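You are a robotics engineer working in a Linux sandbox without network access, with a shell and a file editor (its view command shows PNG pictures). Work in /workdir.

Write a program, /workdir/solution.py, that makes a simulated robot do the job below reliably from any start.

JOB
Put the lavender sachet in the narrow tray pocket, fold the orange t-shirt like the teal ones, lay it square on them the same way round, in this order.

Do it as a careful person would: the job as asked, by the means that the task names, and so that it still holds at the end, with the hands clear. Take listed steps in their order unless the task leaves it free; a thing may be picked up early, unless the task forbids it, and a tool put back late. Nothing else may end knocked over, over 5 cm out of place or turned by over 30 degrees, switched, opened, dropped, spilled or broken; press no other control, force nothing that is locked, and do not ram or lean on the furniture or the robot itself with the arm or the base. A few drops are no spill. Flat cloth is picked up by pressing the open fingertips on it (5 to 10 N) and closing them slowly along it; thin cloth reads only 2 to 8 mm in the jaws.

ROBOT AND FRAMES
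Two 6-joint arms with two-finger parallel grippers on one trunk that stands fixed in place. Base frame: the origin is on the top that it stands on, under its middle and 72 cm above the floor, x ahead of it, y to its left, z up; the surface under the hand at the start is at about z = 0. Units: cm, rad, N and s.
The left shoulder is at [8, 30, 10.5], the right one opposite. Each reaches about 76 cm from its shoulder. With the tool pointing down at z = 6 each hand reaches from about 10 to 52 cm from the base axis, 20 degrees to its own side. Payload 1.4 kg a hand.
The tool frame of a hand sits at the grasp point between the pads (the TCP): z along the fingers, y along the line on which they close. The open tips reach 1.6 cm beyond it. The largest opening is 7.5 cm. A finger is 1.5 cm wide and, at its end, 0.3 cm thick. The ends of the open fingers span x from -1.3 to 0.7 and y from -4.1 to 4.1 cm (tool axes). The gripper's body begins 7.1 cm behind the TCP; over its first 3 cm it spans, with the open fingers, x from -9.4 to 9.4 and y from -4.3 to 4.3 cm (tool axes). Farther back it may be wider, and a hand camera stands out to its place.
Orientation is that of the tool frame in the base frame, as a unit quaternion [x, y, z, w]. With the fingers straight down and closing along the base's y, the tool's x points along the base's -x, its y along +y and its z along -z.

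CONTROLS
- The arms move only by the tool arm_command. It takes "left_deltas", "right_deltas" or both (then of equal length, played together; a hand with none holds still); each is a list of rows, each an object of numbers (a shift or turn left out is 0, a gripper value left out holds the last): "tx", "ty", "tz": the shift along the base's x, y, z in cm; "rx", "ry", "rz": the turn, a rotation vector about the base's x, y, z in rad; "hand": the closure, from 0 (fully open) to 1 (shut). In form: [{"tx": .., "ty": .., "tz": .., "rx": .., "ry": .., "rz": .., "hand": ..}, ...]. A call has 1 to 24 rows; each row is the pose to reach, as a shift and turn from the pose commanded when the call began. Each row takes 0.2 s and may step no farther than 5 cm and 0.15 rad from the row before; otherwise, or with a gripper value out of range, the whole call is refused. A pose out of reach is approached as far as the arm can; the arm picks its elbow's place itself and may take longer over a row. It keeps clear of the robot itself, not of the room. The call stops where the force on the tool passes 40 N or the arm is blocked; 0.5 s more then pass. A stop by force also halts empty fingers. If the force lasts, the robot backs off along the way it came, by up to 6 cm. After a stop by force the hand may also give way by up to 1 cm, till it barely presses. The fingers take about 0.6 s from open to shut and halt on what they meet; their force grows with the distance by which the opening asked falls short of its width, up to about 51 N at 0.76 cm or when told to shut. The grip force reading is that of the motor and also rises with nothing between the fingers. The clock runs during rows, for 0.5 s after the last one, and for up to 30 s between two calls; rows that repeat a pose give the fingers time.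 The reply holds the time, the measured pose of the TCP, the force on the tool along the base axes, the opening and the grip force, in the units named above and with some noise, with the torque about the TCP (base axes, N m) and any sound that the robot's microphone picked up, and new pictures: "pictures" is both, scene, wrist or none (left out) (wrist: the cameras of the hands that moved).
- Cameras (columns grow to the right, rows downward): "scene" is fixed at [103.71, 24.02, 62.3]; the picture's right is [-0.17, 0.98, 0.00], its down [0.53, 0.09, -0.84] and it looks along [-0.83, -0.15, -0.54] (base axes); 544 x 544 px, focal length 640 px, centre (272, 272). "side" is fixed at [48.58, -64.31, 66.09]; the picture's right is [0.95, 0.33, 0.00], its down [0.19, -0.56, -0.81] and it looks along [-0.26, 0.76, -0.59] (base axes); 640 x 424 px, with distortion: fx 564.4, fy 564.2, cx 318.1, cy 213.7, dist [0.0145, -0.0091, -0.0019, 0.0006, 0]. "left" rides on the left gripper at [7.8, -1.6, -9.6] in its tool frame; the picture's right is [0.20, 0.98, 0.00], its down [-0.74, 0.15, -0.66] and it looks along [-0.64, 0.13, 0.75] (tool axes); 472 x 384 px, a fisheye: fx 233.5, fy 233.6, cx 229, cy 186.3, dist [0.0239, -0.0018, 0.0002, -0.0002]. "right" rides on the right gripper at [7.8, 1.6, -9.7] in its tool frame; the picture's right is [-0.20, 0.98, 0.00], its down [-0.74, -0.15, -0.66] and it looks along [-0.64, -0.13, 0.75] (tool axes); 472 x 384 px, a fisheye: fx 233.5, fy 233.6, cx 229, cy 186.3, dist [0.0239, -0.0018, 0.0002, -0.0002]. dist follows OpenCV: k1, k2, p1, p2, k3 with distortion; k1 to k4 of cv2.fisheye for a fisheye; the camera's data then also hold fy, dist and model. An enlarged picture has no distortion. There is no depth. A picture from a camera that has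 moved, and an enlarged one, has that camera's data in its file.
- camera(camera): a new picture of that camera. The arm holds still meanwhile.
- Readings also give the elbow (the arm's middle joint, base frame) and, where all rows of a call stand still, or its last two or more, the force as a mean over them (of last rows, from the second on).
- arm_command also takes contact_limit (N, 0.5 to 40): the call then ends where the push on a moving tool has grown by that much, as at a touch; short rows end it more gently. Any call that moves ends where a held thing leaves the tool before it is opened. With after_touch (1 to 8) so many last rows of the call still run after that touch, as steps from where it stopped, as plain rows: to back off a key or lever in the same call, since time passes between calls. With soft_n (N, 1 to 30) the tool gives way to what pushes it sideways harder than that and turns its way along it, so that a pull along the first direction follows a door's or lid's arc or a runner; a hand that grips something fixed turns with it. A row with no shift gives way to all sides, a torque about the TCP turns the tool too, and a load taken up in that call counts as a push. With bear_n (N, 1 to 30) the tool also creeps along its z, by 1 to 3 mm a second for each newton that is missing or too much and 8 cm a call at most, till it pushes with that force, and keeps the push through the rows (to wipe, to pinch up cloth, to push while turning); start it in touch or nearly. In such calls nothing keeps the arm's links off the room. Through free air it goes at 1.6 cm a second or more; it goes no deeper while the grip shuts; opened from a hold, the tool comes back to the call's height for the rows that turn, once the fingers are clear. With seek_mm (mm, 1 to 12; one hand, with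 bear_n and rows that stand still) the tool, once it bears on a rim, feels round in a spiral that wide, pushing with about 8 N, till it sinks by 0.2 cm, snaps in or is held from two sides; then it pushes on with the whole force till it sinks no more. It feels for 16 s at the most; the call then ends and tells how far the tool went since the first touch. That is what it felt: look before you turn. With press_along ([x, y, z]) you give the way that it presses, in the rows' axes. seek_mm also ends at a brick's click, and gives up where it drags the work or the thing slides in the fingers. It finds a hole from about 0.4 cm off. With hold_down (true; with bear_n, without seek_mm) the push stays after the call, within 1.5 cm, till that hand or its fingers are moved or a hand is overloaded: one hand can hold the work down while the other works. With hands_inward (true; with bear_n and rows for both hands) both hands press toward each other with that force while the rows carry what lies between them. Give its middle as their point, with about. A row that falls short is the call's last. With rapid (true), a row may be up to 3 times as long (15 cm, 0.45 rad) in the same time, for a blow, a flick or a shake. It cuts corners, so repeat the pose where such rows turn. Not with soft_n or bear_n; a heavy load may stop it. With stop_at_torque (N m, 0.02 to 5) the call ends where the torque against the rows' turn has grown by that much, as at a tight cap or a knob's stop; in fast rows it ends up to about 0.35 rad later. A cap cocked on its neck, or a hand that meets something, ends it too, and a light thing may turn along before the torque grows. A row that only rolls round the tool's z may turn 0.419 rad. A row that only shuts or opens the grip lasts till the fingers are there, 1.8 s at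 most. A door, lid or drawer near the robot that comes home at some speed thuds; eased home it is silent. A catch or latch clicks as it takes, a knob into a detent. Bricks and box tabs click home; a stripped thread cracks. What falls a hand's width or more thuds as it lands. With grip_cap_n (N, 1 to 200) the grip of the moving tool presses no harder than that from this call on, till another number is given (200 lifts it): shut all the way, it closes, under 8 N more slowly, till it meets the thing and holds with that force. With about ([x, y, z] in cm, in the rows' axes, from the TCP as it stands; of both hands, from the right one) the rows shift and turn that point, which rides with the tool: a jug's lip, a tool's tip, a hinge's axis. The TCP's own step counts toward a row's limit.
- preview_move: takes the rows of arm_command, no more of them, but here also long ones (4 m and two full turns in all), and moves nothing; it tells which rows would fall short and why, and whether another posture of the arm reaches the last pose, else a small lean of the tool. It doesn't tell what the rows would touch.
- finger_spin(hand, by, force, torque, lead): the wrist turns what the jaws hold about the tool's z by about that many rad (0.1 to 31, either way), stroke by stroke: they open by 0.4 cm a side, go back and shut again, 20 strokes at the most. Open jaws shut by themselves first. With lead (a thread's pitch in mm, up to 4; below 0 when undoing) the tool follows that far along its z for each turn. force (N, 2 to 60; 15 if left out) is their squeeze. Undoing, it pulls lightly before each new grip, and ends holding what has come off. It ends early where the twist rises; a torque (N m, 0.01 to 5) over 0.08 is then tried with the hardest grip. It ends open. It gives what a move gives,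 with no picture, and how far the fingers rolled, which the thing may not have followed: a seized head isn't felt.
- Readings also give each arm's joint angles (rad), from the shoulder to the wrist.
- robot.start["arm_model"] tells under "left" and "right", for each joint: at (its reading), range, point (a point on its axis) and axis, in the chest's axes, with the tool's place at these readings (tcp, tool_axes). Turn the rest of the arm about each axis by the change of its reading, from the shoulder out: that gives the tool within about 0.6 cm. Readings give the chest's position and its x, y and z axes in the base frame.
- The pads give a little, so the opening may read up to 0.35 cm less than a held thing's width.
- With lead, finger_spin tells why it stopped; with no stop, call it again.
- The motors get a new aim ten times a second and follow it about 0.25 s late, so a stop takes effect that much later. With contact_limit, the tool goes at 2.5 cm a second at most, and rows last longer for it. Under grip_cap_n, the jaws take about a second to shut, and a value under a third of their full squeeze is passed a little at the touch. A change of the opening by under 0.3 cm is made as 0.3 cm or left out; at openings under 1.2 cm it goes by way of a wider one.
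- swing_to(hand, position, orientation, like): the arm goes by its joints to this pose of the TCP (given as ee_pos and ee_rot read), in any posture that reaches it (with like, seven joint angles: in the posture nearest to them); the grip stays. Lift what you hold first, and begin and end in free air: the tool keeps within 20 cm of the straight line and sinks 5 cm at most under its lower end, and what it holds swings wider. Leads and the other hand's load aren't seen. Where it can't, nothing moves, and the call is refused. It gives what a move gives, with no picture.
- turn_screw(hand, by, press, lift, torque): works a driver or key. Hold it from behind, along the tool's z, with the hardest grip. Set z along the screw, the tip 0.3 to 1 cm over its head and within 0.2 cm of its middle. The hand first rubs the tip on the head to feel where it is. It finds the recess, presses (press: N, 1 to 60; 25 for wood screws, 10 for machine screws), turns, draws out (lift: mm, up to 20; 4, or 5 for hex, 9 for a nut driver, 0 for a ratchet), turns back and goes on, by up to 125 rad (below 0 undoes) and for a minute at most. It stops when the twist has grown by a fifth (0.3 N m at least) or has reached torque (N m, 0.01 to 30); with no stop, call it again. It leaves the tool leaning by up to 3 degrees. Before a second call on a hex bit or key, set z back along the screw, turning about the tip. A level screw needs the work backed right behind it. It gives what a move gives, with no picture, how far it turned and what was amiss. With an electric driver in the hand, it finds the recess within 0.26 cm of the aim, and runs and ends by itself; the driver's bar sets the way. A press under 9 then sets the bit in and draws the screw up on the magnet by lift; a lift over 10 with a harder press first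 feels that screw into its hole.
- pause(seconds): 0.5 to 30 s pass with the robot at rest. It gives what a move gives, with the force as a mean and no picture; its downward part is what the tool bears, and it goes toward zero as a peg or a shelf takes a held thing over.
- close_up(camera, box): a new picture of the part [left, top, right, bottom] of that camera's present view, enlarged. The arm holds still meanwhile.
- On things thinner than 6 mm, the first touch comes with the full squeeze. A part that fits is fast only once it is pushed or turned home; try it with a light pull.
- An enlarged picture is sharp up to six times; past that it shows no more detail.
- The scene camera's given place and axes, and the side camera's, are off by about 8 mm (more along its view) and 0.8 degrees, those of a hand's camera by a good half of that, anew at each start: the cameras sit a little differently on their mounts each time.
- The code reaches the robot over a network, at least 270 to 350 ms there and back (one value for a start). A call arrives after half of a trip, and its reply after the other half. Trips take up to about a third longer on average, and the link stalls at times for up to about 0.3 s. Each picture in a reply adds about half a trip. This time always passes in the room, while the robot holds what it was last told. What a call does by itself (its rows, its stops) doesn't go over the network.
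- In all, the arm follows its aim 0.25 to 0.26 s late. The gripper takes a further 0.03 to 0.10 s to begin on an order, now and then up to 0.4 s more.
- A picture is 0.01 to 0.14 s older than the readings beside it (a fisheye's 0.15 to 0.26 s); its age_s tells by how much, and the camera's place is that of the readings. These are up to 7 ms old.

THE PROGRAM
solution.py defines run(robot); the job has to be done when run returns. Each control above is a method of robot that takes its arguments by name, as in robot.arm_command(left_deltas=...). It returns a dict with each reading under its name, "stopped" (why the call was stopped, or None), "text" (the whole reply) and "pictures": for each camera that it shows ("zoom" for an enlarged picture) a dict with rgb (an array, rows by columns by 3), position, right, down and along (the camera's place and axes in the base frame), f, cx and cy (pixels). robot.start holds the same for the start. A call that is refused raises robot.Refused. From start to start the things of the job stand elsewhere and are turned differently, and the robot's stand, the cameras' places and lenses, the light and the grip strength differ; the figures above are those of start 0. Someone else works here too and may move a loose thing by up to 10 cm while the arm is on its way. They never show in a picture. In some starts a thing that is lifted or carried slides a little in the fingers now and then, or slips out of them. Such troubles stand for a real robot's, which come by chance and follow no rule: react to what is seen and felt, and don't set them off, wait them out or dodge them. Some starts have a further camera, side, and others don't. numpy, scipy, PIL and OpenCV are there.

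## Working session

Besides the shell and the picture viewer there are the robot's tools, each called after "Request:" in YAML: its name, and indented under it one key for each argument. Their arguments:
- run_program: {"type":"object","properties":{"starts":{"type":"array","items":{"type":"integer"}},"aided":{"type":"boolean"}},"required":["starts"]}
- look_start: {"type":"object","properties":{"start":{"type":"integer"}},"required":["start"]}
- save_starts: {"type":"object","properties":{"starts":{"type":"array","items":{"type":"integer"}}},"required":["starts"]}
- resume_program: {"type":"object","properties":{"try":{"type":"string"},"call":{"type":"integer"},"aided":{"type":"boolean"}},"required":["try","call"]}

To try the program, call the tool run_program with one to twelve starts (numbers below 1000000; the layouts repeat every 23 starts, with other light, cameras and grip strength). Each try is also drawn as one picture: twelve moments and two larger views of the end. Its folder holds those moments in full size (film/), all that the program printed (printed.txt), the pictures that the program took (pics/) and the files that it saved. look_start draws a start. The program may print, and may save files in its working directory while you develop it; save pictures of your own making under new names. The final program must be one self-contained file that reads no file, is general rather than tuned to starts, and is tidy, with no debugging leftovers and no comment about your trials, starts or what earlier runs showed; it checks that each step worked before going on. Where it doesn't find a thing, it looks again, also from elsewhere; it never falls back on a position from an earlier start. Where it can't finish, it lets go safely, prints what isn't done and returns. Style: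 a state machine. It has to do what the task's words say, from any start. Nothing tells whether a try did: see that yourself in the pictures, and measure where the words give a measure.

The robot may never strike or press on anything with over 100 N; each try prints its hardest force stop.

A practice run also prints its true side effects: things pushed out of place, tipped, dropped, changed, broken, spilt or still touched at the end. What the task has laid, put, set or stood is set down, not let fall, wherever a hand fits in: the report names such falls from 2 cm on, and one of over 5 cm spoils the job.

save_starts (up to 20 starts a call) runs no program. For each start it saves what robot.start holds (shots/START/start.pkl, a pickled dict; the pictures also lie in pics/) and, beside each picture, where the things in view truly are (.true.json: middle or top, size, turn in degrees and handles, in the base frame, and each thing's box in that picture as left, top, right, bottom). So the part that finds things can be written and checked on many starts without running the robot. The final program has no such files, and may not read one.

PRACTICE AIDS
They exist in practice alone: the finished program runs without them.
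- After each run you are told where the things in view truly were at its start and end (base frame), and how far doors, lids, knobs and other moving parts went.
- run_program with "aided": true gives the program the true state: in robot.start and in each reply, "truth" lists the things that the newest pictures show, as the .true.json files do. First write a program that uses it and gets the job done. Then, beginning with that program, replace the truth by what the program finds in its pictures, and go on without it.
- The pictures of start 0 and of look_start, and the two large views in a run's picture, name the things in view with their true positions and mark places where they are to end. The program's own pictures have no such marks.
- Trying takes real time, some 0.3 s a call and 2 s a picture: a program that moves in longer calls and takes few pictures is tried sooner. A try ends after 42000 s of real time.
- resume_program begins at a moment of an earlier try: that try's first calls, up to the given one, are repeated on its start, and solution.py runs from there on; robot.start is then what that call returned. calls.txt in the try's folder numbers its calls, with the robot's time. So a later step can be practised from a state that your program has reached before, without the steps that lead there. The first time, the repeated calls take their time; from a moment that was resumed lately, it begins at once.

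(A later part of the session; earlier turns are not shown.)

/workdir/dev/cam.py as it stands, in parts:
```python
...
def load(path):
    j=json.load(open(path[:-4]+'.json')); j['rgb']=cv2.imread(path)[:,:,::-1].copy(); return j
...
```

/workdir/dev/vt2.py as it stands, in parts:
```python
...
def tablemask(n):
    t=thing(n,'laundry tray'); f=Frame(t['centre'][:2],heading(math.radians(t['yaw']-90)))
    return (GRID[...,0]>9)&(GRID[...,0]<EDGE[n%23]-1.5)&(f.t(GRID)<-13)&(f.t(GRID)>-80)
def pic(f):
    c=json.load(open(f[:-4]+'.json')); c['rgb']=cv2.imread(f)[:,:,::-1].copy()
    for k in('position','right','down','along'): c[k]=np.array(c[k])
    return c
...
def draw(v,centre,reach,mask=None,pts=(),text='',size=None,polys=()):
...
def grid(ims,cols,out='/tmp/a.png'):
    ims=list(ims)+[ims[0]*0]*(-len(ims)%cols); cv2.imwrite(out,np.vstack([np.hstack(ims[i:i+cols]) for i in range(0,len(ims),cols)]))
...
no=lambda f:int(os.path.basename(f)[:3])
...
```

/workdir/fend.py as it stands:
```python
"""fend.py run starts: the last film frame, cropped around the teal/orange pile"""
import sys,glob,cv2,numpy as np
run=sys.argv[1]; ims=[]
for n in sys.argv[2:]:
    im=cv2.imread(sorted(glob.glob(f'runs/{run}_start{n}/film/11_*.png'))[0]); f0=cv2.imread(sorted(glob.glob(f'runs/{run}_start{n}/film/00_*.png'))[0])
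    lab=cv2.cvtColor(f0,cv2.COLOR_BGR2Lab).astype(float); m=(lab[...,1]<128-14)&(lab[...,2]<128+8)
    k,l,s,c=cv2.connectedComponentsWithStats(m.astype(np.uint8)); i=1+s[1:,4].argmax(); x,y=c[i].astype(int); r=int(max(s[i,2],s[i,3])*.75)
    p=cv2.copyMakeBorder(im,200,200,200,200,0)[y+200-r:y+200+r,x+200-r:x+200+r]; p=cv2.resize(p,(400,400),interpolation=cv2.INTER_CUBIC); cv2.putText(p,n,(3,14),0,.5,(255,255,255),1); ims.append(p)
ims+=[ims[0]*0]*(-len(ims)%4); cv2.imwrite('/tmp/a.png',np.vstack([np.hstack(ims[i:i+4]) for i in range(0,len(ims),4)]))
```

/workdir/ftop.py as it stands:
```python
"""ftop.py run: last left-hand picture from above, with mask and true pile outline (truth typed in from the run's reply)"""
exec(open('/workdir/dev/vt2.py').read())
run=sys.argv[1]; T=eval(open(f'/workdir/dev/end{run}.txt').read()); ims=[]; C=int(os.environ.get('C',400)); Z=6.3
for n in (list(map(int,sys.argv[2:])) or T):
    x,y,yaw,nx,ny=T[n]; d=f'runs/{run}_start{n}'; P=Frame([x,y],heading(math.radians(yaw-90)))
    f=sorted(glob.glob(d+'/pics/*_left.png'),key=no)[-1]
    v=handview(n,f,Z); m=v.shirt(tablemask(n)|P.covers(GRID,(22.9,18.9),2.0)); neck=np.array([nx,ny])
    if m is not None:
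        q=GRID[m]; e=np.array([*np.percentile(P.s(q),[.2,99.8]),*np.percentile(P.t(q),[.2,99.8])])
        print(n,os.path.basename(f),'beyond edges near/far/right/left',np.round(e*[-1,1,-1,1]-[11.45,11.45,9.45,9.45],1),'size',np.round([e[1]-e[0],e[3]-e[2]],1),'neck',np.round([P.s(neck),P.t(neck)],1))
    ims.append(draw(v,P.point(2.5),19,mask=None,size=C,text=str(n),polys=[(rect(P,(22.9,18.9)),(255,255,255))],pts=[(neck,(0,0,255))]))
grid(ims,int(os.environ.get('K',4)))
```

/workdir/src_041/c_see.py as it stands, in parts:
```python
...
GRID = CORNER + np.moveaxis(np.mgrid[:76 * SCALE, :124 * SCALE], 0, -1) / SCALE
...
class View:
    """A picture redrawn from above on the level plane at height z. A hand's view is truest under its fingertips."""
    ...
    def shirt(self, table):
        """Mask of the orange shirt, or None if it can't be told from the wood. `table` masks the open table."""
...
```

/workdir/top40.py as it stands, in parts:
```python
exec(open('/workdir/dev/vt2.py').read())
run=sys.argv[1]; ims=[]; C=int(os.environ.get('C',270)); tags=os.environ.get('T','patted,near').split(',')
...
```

Request:
run_program:
  starts: [1012,1013,1014,1015,1016,1017,1018,1019,1020,1021,1022,1023]

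```text
start 1012: the program ran to its end; ended at 297 s after 104 calls; force stops 0; side effects: none; picture: runs/041_start1012/film.png
truly, at the start (base frame, cm): lavender sachet middle [51.0, 12.0, 1.1], turned 100.0 degrees; narrow tray pocket top [47.3, 30.2, 0.6], turned 91.0 degrees; orange t-shirt middle [28.8, -18.3, 3.2], its own corners (two of the hem, then the upper outer ends) [[36.7, -18.8, 0.1], [29.4, -18.7, 0.1], [25.1, -7.9, 0.1], [33.3, -26.6, 0.1]], the middle of its top edge [20.7, -15.1, 0.5], 21% lying open; folded teal t-shirt middle [30.9, 29.8, 3.7], turned 91.0 degrees; laundry tray middle [34.1, 30.0, 1.2], turned 91.0 degrees; folded teal t-shirt middle [30.6, 30.1, 1.6], turned 90.0 degrees
truly, at the end (base frame, cm): lavender sachet middle [47.0, 30.2, 1.7], turned 85.0 degrees; narrow tray pocket top [47.3, 30.2, 0.6], turned 91.0 degrees; orange t-shirt middle [32.1, 29.1, 6.0], its own corners (two of the hem, then the upper outer ends) [[24.7, 25.3, 6.0], [26.6, 29.2, 6.3], [32.5, 29.3, 5.8], [31.4, 20.8, 4.6]], the middle of its top edge [22.7, 28.7, 4.9], 28% lying open; folded teal t-shirt middle [30.9, 29.8, 3.7], turned 91.0 degrees; folded teal t-shirt middle [30.6, 30.1, 1.6], turned 90.0 degrees; laundry tray middle [34.1, 30.0, 1.2], turned 91.0 degrees
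Done.

start 1013: the program ran to its end; ended at 306 s after 102 calls; force stops 0; side effects: none; picture: runs/041_start1013/film.png
truly, at the start (base frame, cm): lavender sachet middle [50.2, 17.1, 1.1], turned 96.0 degrees; narrow tray pocket top [44.6, 34.4, 0.6], turned 84.0 degrees; orange t-shirt middle [34.2, -14.9, 3.2], its own corners (two of the hem, then the upper outer ends) [[42.0, -13.5, 0.1], [34.9, -15.1, 0.1], [28.2, -5.6, 0.1], [40.5, -21.9, 0.1]], the middle of its top edge [25.6, -13.6, 0.5], 21% lying open; laundry tray middle [31.4, 35.8, 1.2], turned 84.0 degrees; folded teal t-shirt middle [28.3, 35.9, 3.7], turned 84.0 degrees; folded teal t-shirt middle [28.2, 36.8, 1.6], turned 83.0 degrees; bulb guard middle [35.7, -28.3, -32.5], turned 90.0 degrees
truly, at the end (base frame, cm): lavender sachet middle [44.2, 34.2, 1.7], turned 84.0 degrees; narrow tray pocket top [44.6, 34.4, 0.6], turned 84.0 degrees; orange t-shirt middle [29.6, 36.4, 6.1], its own corners (two of the hem, then the upper outer ends) [[21.1, 36.4, 5.4], [25.9, 40.4, 6.1], [31.7, 42.3, 6.0], [27.2, 32.2, 6.5]], the middle of its top edge [17.2, 36.8, 4.9], 27% lying open; folded teal t-shirt middle [28.3, 35.9, 3.7], turned 84.0 degrees; folded teal t-shirt middle [28.2, 36.8, 1.6], turned 83.0 degrees; laundry tray middle [31.4, 35.8, 1.2], turned 84.0 degrees
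Done.

start 1014: the program ran to its end; ended at 308 s after 101 calls; force stops 0; side effects: none; picture: runs/041_start1014/film.png
truly, at the start (base frame, cm): lavender sachet middle [51.3, 0.7, 1.1], turned 85.0 degrees; narrow tray pocket top [47.5, 21.4, 0.6], turned 92.0 degrees; orange t-shirt middle [36.3, -31.3, 3.2], its own corners (two of the hem, then the upper outer ends) [[44.1, -29.8, 0.1], [37.0, -31.5, 0.1], [30.1, -22.1, 0.1], [42.8, -38.2, 0.1]], the middle of its top edge [27.7, -30.1, 0.5], 20% lying open; folded teal t-shirt middle [31.2, 20.6, 3.7], turned 92.0 degrees; laundry tray middle [34.3, 20.9, 1.2], turned 92.0 degrees; folded teal t-shirt middle [30.7, 20.9, 1.6], turned 91.0 degrees
truly, at the end (base frame, cm): lavender sachet middle [47.3, 21.9, 1.7], turned 88.0 degrees; narrow tray pocket top [47.5, 21.3, 0.6], turned 92.0 degrees; orange t-shirt middle [32.8, 21.6, 6.0], its own corners (two of the hem, then the upper outer ends) [[25.5, 19.8, 5.9], [26.4, 21.9, 5.7], [29.2, 25.5, 6.3], [35.1, 16.9, 5.8]], the middle of its top edge [20.5, 22.6, 4.9], 29% lying open; folded teal t-shirt middle [31.1, 20.6, 3.7], turned 92.0 degrees; folded teal t-shirt middle [30.6, 20.9, 1.6], turned 91.0 degrees; laundry tray middle [34.3, 20.9, 1.2], turned 92.0 degrees
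Done.

start 1015: the program ran to its end; ended at 310 s after 101 calls; force stops 0; side effects: none; picture: runs/041_start1015/film.png
truly, at the start (base frame, cm): lavender sachet middle [48.7, 11.8, 1.1], turned 84.0 degrees; narrow tray pocket top [46.7, 31.2, 0.6], turned 94.0 degrees; orange t-shirt middle [37.5, -20.8, 3.2], its own corners (two of the hem, then the upper outer ends) [[45.4, -20.7, 0.1], [38.1, -21.2, 0.1], [33.0, -10.7, 0.1], [42.6, -28.8, 0.1]], the middle of its top edge [29.2, -18.2, 0.5], 20% lying open; folded teal t-shirt middle [30.4, 29.9, 3.7], turned 94.0 degrees; laundry tray middle [33.5, 30.3, 1.2], turned 94.0 degrees; folded teal t-shirt middle [29.9, 30.0, 1.6], turned 93.0 degrees
truly, at the end (base frame, cm): lavender sachet middle [47.0, 31.4, 1.7], turned 95.0 degrees; narrow tray pocket top [46.8, 31.2, 0.6], turned 94.0 degrees; orange t-shirt middle [31.5, 30.1, 6.0], its own corners (two of the hem, then the upper outer ends) [[24.2, 28.0, 5.7], [25.0, 32.2, 5.7], [30.8, 34.0, 6.1], [27.3, 26.3, 6.2]], the middle of its top edge [20.4, 29.6, 4.9], 29% lying open; folded teal t-shirt middle [30.4, 29.9, 3.7], turned 94.0 degrees; folded teal t-shirt middle [29.9, 30.0, 1.6], turned 93.0 degrees; laundry tray middle [33.6, 30.3, 1.2], turned 94.0 degrees
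Done.

start 1016: the program ran to its end; ended at 300 s after 101 calls; force stops 0; side effects: none; picture: runs/041_start1016/film.png
truly, at the start (base frame, cm): lavender sachet middle [48.6, 10.5, 1.1], turned 80.0 degrees; narrow tray pocket top [46.8, 30.7, 0.6], turned 91.0 degrees; orange t-shirt middle [31.5, -18.8, 3.2], its own corners (two of the hem, then the upper outer ends) [[38.9, -21.7, 0.1], [32.0, -19.4, 0.1], [31.2, -7.8, 0.1], [33.3, -28.1, 0.1]], the middle of its top edge [24.9, -13.2, 0.5], 21% lying open; folded teal t-shirt middle [30.5, 30.1, 3.7], turned 92.0 degrees; laundry tray middle [33.6, 30.4, 1.2], turned 91.0 degrees; folded teal t-shirt middle [30.0, 30.4, 1.6], turned 91.0 degrees
truly, at the end (base frame, cm): lavender sachet middle [46.5, 30.2, 1.7], turned 90.0 degrees; narrow tray pocket top [46.8, 30.7, 0.6], turned 91.0 degrees; orange t-shirt middle [30.5, 29.3, 6.0], its own corners (two of the hem, then the upper outer ends) [[23.7, 26.8, 5.7], [27.9, 31.0, 5.3], [31.8, 32.6, 5.8], [25.0, 24.1, 5.9]], the middle of its top edge [22.3, 28.9, 4.9], 29% lying open; folded teal t-shirt middle [30.4, 30.1, 3.7], turned 92.0 degrees; folded teal t-shirt middle [30.0, 30.4, 1.6], turned 91.0 degrees; laundry tray middle [33.6, 30.4, 1.2], turned 91.0 degrees
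Done.

start 1017: the program ran to its end; ended at 297 s after 102 calls; force stops 0; side effects: none; picture: runs/041_start1017/film.png
truly, at the start (base frame, cm): lavender sachet middle [53.4, 8.0, 1.1], turned 92.0 degrees; narrow tray pocket top [49.7, 25.5, 0.6], turned 87.0 degrees; orange t-shirt middle [36.6, -24.0, 3.2], its own corners (two of the hem, then the upper outer ends) [[44.5, -24.0, 0.1], [37.2, -24.4, 0.1], [32.1, -13.9, 0.1], [41.7, -32.0, 0.1]], the middle of its top edge [28.3, -21.3, 0.5], 21% lying open; folded teal t-shirt middle [33.4, 26.1, 3.7], turned 88.0 degrees; laundry tray middle [36.5, 26.2, 1.2], turned 87.0 degrees; folded teal t-shirt middle [33.2, 26.7, 1.6], turned 87.0 degrees
truly, at the end (base frame, cm): lavender sachet middle [49.6, 26.2, 1.7], turned 84.0 degrees; narrow tray pocket top [49.7, 25.5, 0.6], turned 87.0 degrees; orange t-shirt middle [34.4, 26.2, 5.9], its own corners (two of the hem, then the upper outer ends) [[26.8, 22.6, 5.5], [32.7, 32.9, 6.0], [32.0, 29.1, 6.1], [33.7, 17.5, 5.9]], the middle of its top edge [23.3, 27.0, 4.9], 27% lying open; folded teal t-shirt middle [33.4, 26.1, 3.7], turned 88.0 degrees; folded teal t-shirt middle [33.2, 26.7, 1.6], turned 87.0 degrees; laundry tray middle [36.5, 26.2, 1.2], turned 87.0 degrees
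Done.

start 1018: the program ran to its end; ended at 290 s after 102 calls; force stops 0; side effects: none; picture: runs/041_start1018/film.png
truly, at the start (base frame, cm): lavender sachet middle [50.8, 12.0, 1.1], turned 87.0 degrees; narrow tray pocket top [46.4, 30.0, 0.6], turned 89.0 degrees; orange t-shirt middle [30.8, -14.8, 3.2], its own corners (two of the hem, then the upper outer ends) [[38.7, -15.8, 0.1], [31.4, -15.2, 0.1], [27.8, -4.2, 0.1], [34.8, -23.3, 0.1]], the middle of its top edge [23.0, -11.0, 0.5], 20% lying open; folded teal t-shirt middle [30.0, 30.0, 3.7], turned 90.0 degrees; laundry tray middle [33.1, 30.2, 1.2], turned 89.0 degrees; folded teal t-shirt middle [29.8, 30.5, 1.6], turned 89.0 degrees
truly, at the end (base frame, cm): lavender sachet middle [46.1, 29.1, 1.7], turned 88.0 degrees; narrow tray pocket top [46.4, 30.0, 0.6], turned 89.0 degrees; orange t-shirt middle [30.9, 29.9, 6.0], its own corners (two of the hem, then the upper outer ends) [[23.8, 27.9, 6.1], [24.4, 31.8, 5.6], [27.9, 34.1, 5.7], [29.9, 23.6, 4.8]], the middle of its top edge [18.9, 29.3, 4.9], 28% lying open; folded teal t-shirt middle [30.0, 30.0, 3.7], turned 90.0 degrees; folded teal t-shirt middle [29.8, 30.5, 1.6], turned 89.0 degrees; laundry tray middle [33.1, 30.2, 1.2], turned 89.0 degrees
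Done.

start 1019: the program ran to its end; ended at 306 s after 108 calls; force stops 0; side effects: none; picture: runs/041_start1019/film.png
truly, at the start (base frame, cm): lavender sachet middle [48.4, 1.8, 1.1], turned 126.0 degrees; narrow tray pocket top [47.5, 20.7, 0.6], turned 89.0 degrees; orange t-shirt middle [31.1, -24.9, 3.2], its own corners (two of the hem, then the upper outer ends) [[38.8, -22.9, 0.1], [31.8, -25.1, 0.1], [24.3, -16.2, 0.1], [38.0, -31.3, 0.1]], the middle of its top edge [22.4, -24.3, 0.5], 20% lying open; folded teal t-shirt middle [31.2, 20.8, 3.7], turned 89.0 degrees; laundry tray middle [34.3, 20.9, 1.2], turned 89.0 degrees; folded teal t-shirt middle [30.9, 21.3, 1.6], turned 88.0 degrees; wick burner middle [41.3, 40.0, -32.4], turned 90.0 degrees
truly, at the end (base frame, cm): lavender sachet middle [47.2, 19.8, 1.7], turned 87.0 degrees; narrow tray pocket top [47.5, 20.7, 0.6], turned 89.0 degrees; orange t-shirt middle [32.1, 19.4, 6.0], its own corners (two of the hem, then the upper outer ends) [[31.3, 10.4, 3.6], [31.3, 28.9, 5.9], [34.1, 24.6, 6.4], [31.2, 9.1, 3.4]], the middle of its top edge [20.5, 17.4, 4.9], 28% lying open; folded teal t-shirt middle [31.1, 20.8, 3.7], turned 89.0 degrees; folded teal t-shirt middle [30.9, 21.3, 1.6], turned 88.0 degrees; laundry tray middle [34.2, 20.9, 1.2], turned 89.0 degrees
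Done.

start 1020: the program ran to its end; ended at 313 s after 103 calls; force stops 0; side effects: none; picture: runs/041_start1020/film.png
truly, at the start (base frame, cm): lavender sachet middle [49.2, 10.2, 1.1], turned 106.0 degrees; narrow tray pocket top [46.7, 30.5, 0.6], turned 92.0 degrees; orange t-shirt middle [35.1, -21.3, 3.2], its own corners (two of the hem, then the upper outer ends) [[43.0, -21.9, 0.1], [35.7, -21.7, 0.1], [31.5, -10.8, 0.1], [39.4, -29.7, 0.1]], the middle of its top edge [27.1, -17.9, 0.5], 20% lying open; folded teal t-shirt middle [30.3, 29.8, 3.7], turned 92.0 degrees; laundry tray middle [33.4, 30.1, 1.2], turned 92.0 degrees; folded teal t-shirt middle [29.8, 30.1, 1.6], turned 91.0 degrees
truly, at the end (base frame, cm): lavender sachet middle [46.7, 30.7, 1.7], turned 93.0 degrees; narrow tray pocket top [46.7, 30.5, 0.6], turned 92.0 degrees; orange t-shirt middle [30.6, 29.8, 6.0], its own corners (two of the hem, then the upper outer ends) [[22.3, 27.4, 5.5], [26.5, 35.9, 6.2], [31.5, 35.4, 6.1], [32.0, 23.2, 5.0]], the middle of its top edge [19.2, 29.5, 4.9], 26% lying open; folded teal t-shirt middle [30.3, 29.8, 3.7], turned 92.0 degrees; folded teal t-shirt middle [29.8, 30.1, 1.6], turned 91.0 degrees; laundry tray middle [33.4, 30.1, 1.2], turned 92.0 degrees
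Done.

start 1021: the program ran to its end; ended at 305 s after 102 calls; force stops 0; side effects: none; picture: runs/041_start1021/film.png
truly, at the start (base frame, cm): lavender sachet middle [50.7, 0.3, 1.1], turned 107.0 degrees; narrow tray pocket top [47.2, 19.0, 0.6], turned 90.0 degrees; orange t-shirt middle [28.9, -26.2, 3.2], its own corners (two of the hem, then the upper outer ends) [[36.6, -27.9, 0.1], [29.4, -26.7, 0.1], [26.8, -15.4, 0.1], [32.1, -35.1, 0.1]], the middle of its top edge [21.4, -21.8, 0.5], 21% lying open; folded teal t-shirt middle [30.9, 18.8, 3.7], turned 90.0 degrees; laundry tray middle [34.0, 19.0, 1.2], turned 90.0 degrees; folded teal t-shirt middle [30.6, 19.2, 1.6], turned 89.0 degrees
truly, at the end (base frame, cm): lavender sachet middle [47.4, 18.2, 1.7], turned 99.0 degrees; narrow tray pocket top [47.2, 19.0, 0.6], turned 90.0 degrees; orange t-shirt middle [31.9, 18.3, 6.0], its own corners (two of the hem, then the upper outer ends) [[25.2, 14.8, 5.7], [27.4, 17.7, 5.3], [29.0, 18.9, 6.0], [26.1, 13.2, 5.7]], the middle of its top edge [24.6, 18.5, 4.9], 26% lying open; folded teal t-shirt middle [30.8, 18.8, 3.7], turned 90.0 degrees; folded teal t-shirt middle [30.5, 19.2, 1.6], turned 89.0 degrees; laundry tray middle [33.9, 19.0, 1.2], turned 90.0 degrees
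Done.

start 1022: the program ran to its end; ended at 298 s after 102 calls; force stops 0; side effects: none; picture: runs/041_start1022/film.png
truly, at the start (base frame, cm): lavender sachet middle [53.1, 7.5, 1.1], turned 98.0 degrees; narrow tray pocket top [49.9, 24.5, 0.6], turned 87.0 degrees; orange t-shirt middle [32.9, -22.5, 3.2], its own corners (two of the hem, then the upper outer ends) [[40.8, -21.9, 0.1], [33.6, -22.9, 0.1], [27.7, -12.8, 0.1], [38.6, -30.1, 0.1]], the middle of its top edge [24.5, -20.5, 0.5], 21% lying open; folded teal t-shirt middle [33.5, 25.1, 3.7], turned 88.0 degrees; laundry tray middle [36.6, 25.2, 1.2], turned 87.0 degrees; folded teal t-shirt middle [33.3, 25.7, 1.6], turned 87.0 degrees
truly, at the end (base frame, cm): lavender sachet middle [49.4, 23.4, 1.7], turned 85.0 degrees; narrow tray pocket top [49.9, 24.5, 0.6], turned 87.0 degrees; orange t-shirt middle [34.0, 25.1, 6.0], its own corners (two of the hem, then the upper outer ends) [[27.7, 24.0, 6.4], [26.9, 26.5, 5.5], [29.2, 30.6, 5.8], [35.9, 17.1, 5.7]], the middle of its top edge [21.8, 25.5, 4.9], 28% lying open; folded teal t-shirt middle [33.5, 25.1, 3.7], turned 88.0 degrees; folded teal t-shirt middle [33.3, 25.7, 1.6], turned 87.0 degrees; laundry tray middle [36.6, 25.2, 1.2], turned 87.0 degrees
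Done.

start 1023: the program ran to its end; ended at 308 s after 101 calls; force stops 0; side effects: none; picture: runs/041_start1023/film.png
truly, at the start (base frame, cm): lavender sachet middle [51.2, 10.9, 1.1], turned 106.0 degrees; narrow tray pocket top [45.9, 29.4, 0.6], turned 89.0 degrees; orange t-shirt middle [39.3, -13.7, 3.2], its own corners (two of the hem, then the upper outer ends) [[47.2, -13.0, 0.1], [40.0, -14.1, 0.1], [34.0, -4.1, 0.1], [45.2, -21.2, 0.1]], the middle of its top edge [30.9, -11.8, 0.5], 20% lying open; folded teal t-shirt middle [29.5, 29.5, 3.7], turned 89.0 degrees; laundry tray middle [32.7, 29.7, 1.2], turned 89.0 degrees; folded teal t-shirt middle [29.3, 30.0, 1.6], turned 88.0 degrees; bulb guard middle [35.7, -33.3, -32.5], turned 90.0 degrees
truly, at the end (base frame, cm): lavender sachet middle [45.5, 29.8, 1.7], turned 87.0 degrees; narrow tray pocket top [45.9, 29.4, 0.6], turned 89.0 degrees; orange t-shirt middle [30.5, 30.5, 6.0], its own corners (two of the hem, then the upper outer ends) [[21.5, 27.7, 5.5], [23.6, 31.6, 5.3], [25.5, 36.3, 5.7], [32.5, 28.7, 5.5]], the middle of its top edge [19.5, 29.6, 4.9], 27% lying open; folded teal t-shirt middle [29.5, 29.5, 3.7], turned 89.0 degrees; folded teal t-shirt middle [29.3, 30.0, 1.6], turned 88.0 degrees; laundry tray middle [32.6, 29.7, 1.2], turned 89.0 degrees
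Done.
```

```bash
cd /workdir; cp solution.py final_041.py; cat > dev/end041.txt <<'E'
{1012:(30.9,29.8,91,22.7,28.7),1013:(28.3,35.9,84,17.2,36.8),1014:(31.1,20.6,92,20.5,22.6),1015:(30.4,29.9,94,20.4,29.6),1016:(30.4,30.1,92,22.3,28.9),1017:(33.4,26.1,88,23.3,27.0),
1018:(30.0,30.0,90,18.9,29.3),1019:(31.1,20.8,89,20.5,17.4),1020:(30.3,29.8,92,19.2,29.5),1021:(30.8,18.8,90,24.6,18.5),1022:(33.5,25.1,88,21.8,25.5),1023:(29.5,29.5,89,19.5,29.6)}
E
OMP_NUM_THREADS=1 python ftop.py 041; cp /tmp/a.png /tmp/b.png; python fend.py 041 $(seq 1012 1023)
```

```text
1012 128_left.png beyond edges near/far/right/left [ 1.1 -0.6 -0.4 -1.6] size [23.4 16.8] neck [-8.2 -1. ]
1013 126_left.png beyond edges near/far/right/left [ 0.9 -1.2 -0.6 -0. ] size [22.6 18.3] neck [-11.1  -0.3]
1014 127_left.png beyond edges near/far/right/left [-0.8  1.5  2.3 -0. ] size [23.5 21.2] neck [-10.5   2.4]
1015 126_left.png beyond edges near/far/right/left [-1.   0.6  0.3  0.8] size [22.6 20. ] neck [-10.    0.4]
1016 125_left.png beyond edges near/far/right/left [ 0.6 -1.4  0.3  0.4] size [22.1 19.5] neck [-8.1 -0.9]
1017 127_left.png beyond edges near/far/right/left [-0.6  1.7 -1.9  1.2] size [24.  18.1] neck [-10.1   0.5]
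1018 128_left.png beyond edges near/far/right/left [ 1.1 -1.6 -0.3 -0.5] size [22.4 18.2] neck [-11.1  -0.7]
1019 134_left.png beyond edges near/far/right/left [ 0.2 -0.8  1.3  0.2] size [22.3 20.4] neck [-10.5  -3.6]
1020 127_left.png beyond edges near/far/right/left [-0.8  0.2 -0.1 -0.1] size [22.3 18.7] neck [-11.1   0.1]
1021 128_left.png beyond edges near/far/right/left [-1.5  0.1 -0.1  0.3] size [21.6 19.2] neck [-6.2 -0.3]
1022 127_left.png beyond edges near/far/right/left [ 0.  -1.  -0.6 -0.2] size [21.9 18.1] neck [-11.7  -0. ]
1023 124_left.png beyond edges near/far/right/left [-0.2  0.6 -0.9  1.7] size [23.3 19.7] neck [-10.   -0.1]
```

View /tmp/b.png

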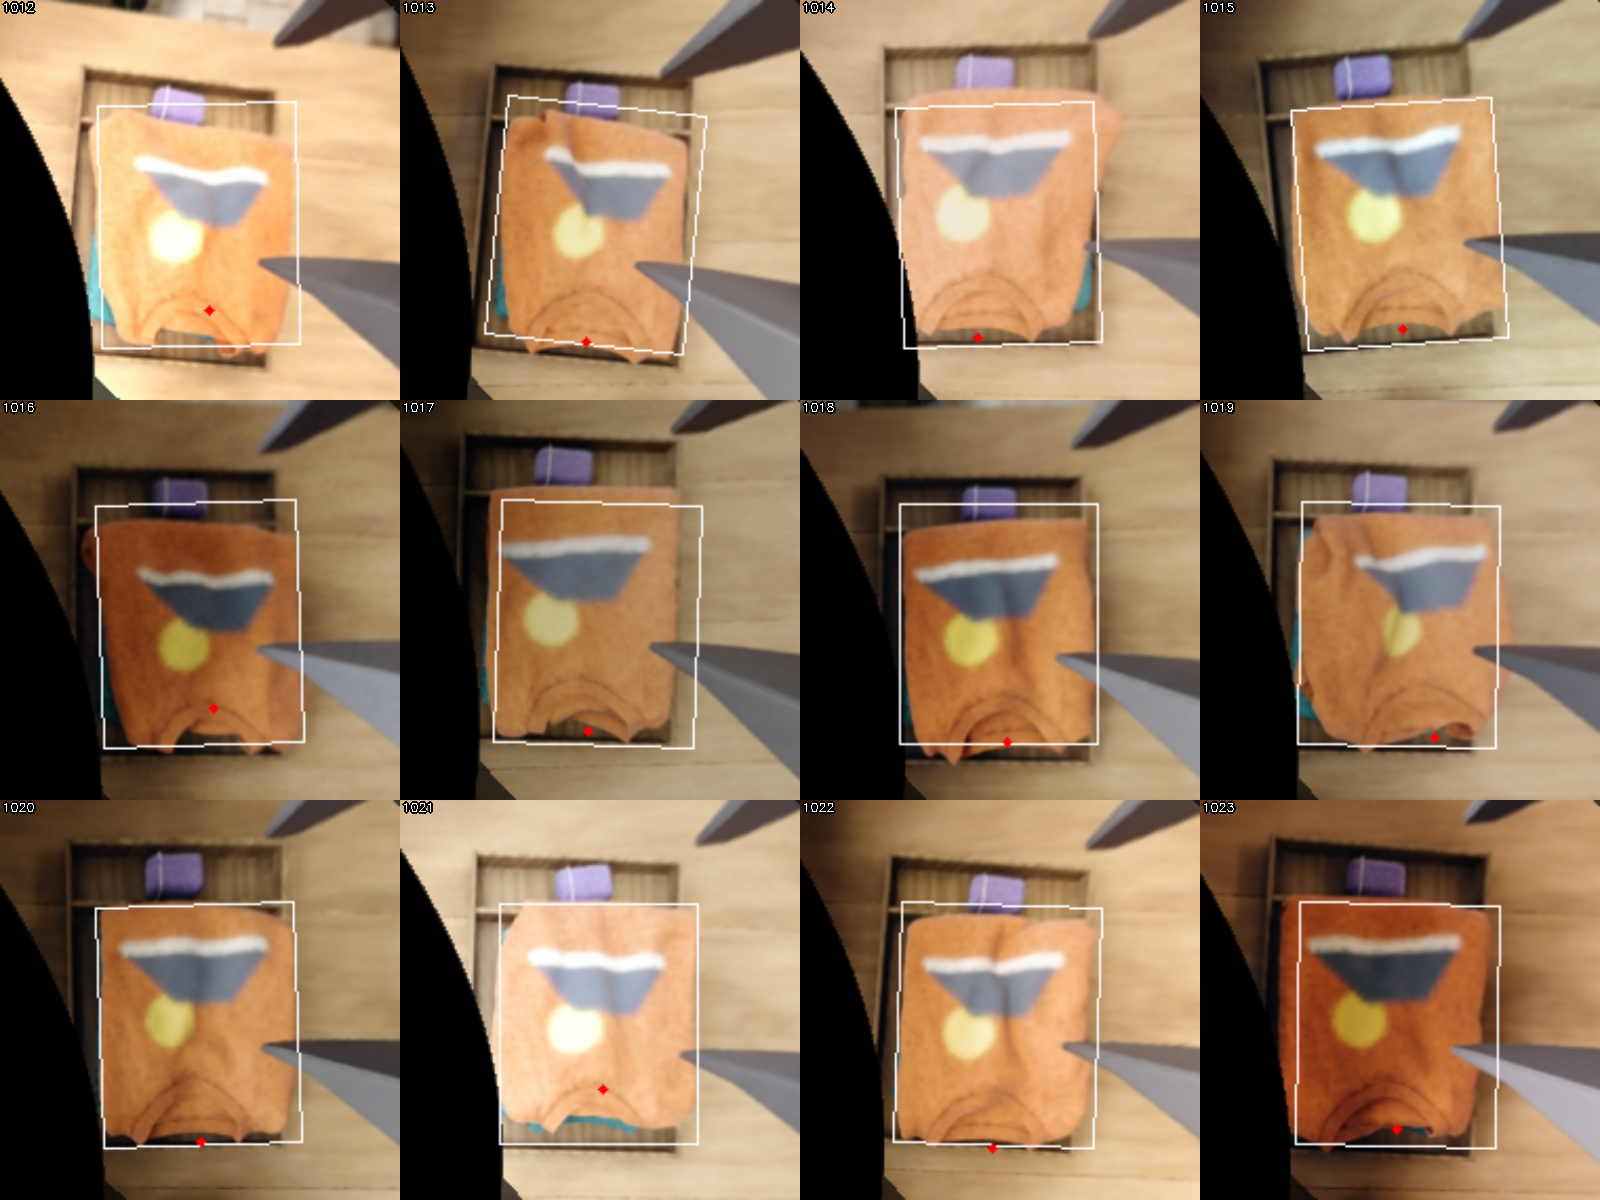

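View /tmp/a.png

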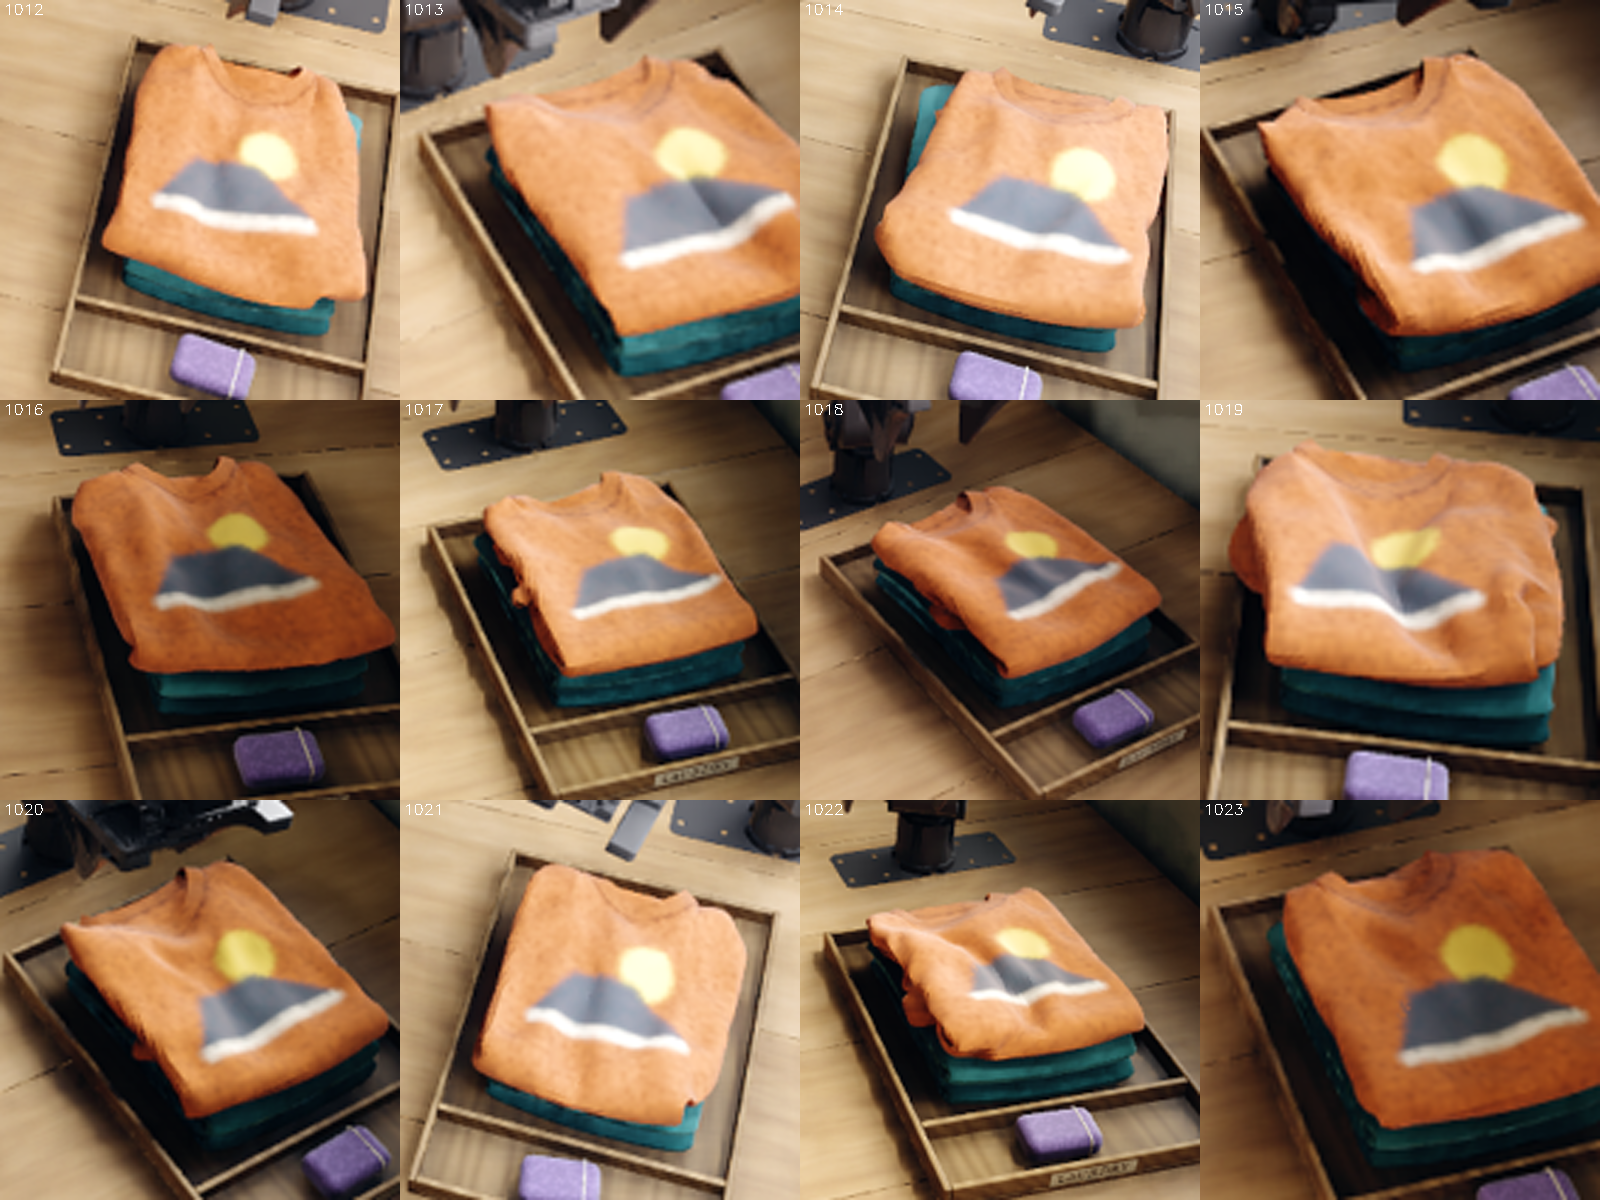

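```bash
cd /workdir; cat > zs.py <<'E'
"""zs.py dir [first]: all zoom and wrist pictures of a run, redrawn from above"""
exec(open('/workdir/dev/vt2.py').read())
d=sys.argv[1]; n=int(d.split('start')[1]); first=int(sys.argv[2]) if len(sys.argv)>2 else 0; ims=[]
for f in sorted(glob.glob(d+'/pics/*.png'),key=no):
    if no(f)<first or 'scene' in f or 'side' in f or (os.environ.get('Z') and 'zoom' not in f): continue
    im=cv2.imread(f); C=int(os.environ.get('C',260)); s=C/max(im.shape[:2]); im=cv2.resize(im,None,fx=s,fy=s,interpolation=cv2.INTER_AREA); c=np.zeros((C,C,3),np.uint8); c[:im.shape[0],:im.shape[1]]=im[:C,:C]
    cv2.putText(c,os.path.basename(f)[:-4],(2,12),0,.45,(0,0,0),3); cv2.putText(c,os.path.basename(f)[:-4],(2,12),0,.45,(255,255,255),1); ims.append(c)
grid(ims,int(os.environ.get('K',6)))
E
python zs.py runs/041_start1019 45; tail -62 runs/041_start1019/calls.txt | cut -c1-150
```

```text
47 133.2 s camera
48 133.7 s close_up
49 136.6 s arm_command
50 141.3 s arm_command
51 144.1 s arm_command
52 146.2 s arm_command
53 148.8 s arm_command
54 149.1 s camera
55 149.6 s close_up
56 152.0 s arm_command
57 156.0 s arm_command
58 158.4 s arm_command
59 160.6 s arm_command
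60 162.6 s arm_command
61 162.9 s camera
62 163.4 s close_up
63 166.2 s arm_command
64 170.3 s arm_command
65 173.6 s arm_command
66 175.8 s arm_command
67 178.2 s arm_command
68 178.4 s camera
69 178.9 s close_up
70 181.3 s arm_command
71 186.1 s arm_command
72 188.1 s arm_command
73 190.3 s arm_command
74 192.3 s arm_command
75 192.6 s camera
76 193.0 s close_up
77 196.8 s arm_command
78 200.7 s arm_command
79 202.3 s arm_command
80 202.6 s camera
81 203.1 s close_up
82 208.3 s arm_command
83 210.9 s arm_command
84 214.7 s arm_command
85 215.0 s camera
86 215.5 s close_up
87 217.8 s arm_command
88 221.1 s arm_command
89 225.5 s arm_command
90 227.3 s arm_command
91 231.2 s arm_command
92 235.1 s arm_command
93 238.1 s arm_command
94 240.9 s arm_command
95 246.7 s arm_command
96 252.3 s arm_command
97 257.9 s arm_command
98 263.4 s arm_command
99 268.0 s arm_command
100 273.2 s arm_command
101 278.8 s arm_command
102 280.2 s arm_command
103 285.9 s arm_command
104 291.5 s arm_command
105 297.1 s arm_command
106 299.0 s arm_command
107 302.4 s arm_command
108 305.5 s arm_command
```

View /tmp/a.png

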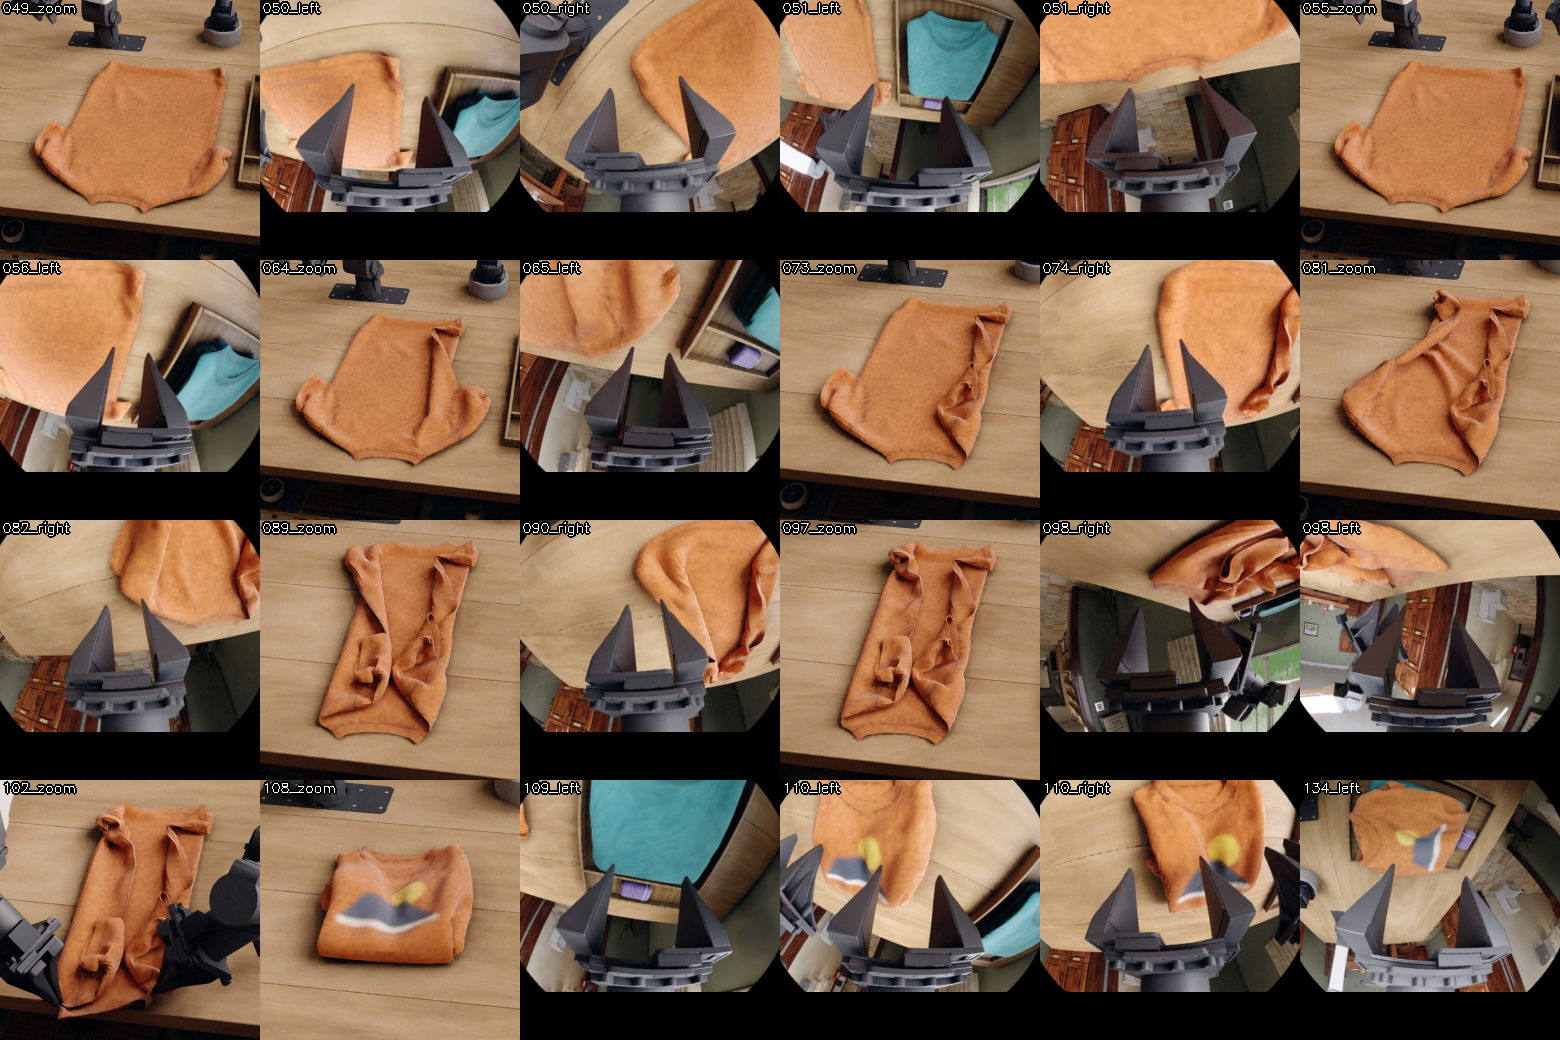

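```bash
cd /workdir; cat > zs2.py <<'E'
"""zs2.py run starts: the zoom before the half fold and the one after it"""
exec(open('/workdir/dev/vt2.py').read())
run=sys.argv[1]; ims=[]; C=int(os.environ.get('C',265))
for n in sys.argv[2:]:
    d=f'runs/{run}_start{n}'; fs=sorted(glob.glob(d+'/pics/*.png'),key=no)
    Z=[f for f in fs if 'zoom' in f and json.load(open(f[:-4]+'.json'))['position'][2]>40]
    if run=='040': Z=Z[:-4]
    for f in (Z[-3],Z[-1]):
        v=View(pic(f),1.0); m=v.shirt(tablemask(int(n))); c=GRID[m].mean(0) if m is not None and m.any() else np.array([35.,-5])
        ims.append(draw(v,c,24 if f==Z[-3] else 16,size=C,text=f'{n} {no(f)}'))
grid(ims,6)
E
OMP_NUM_THREADS=1 python zs2.py 041 $(seq 1012 1023)
```

```text
(no output)
```

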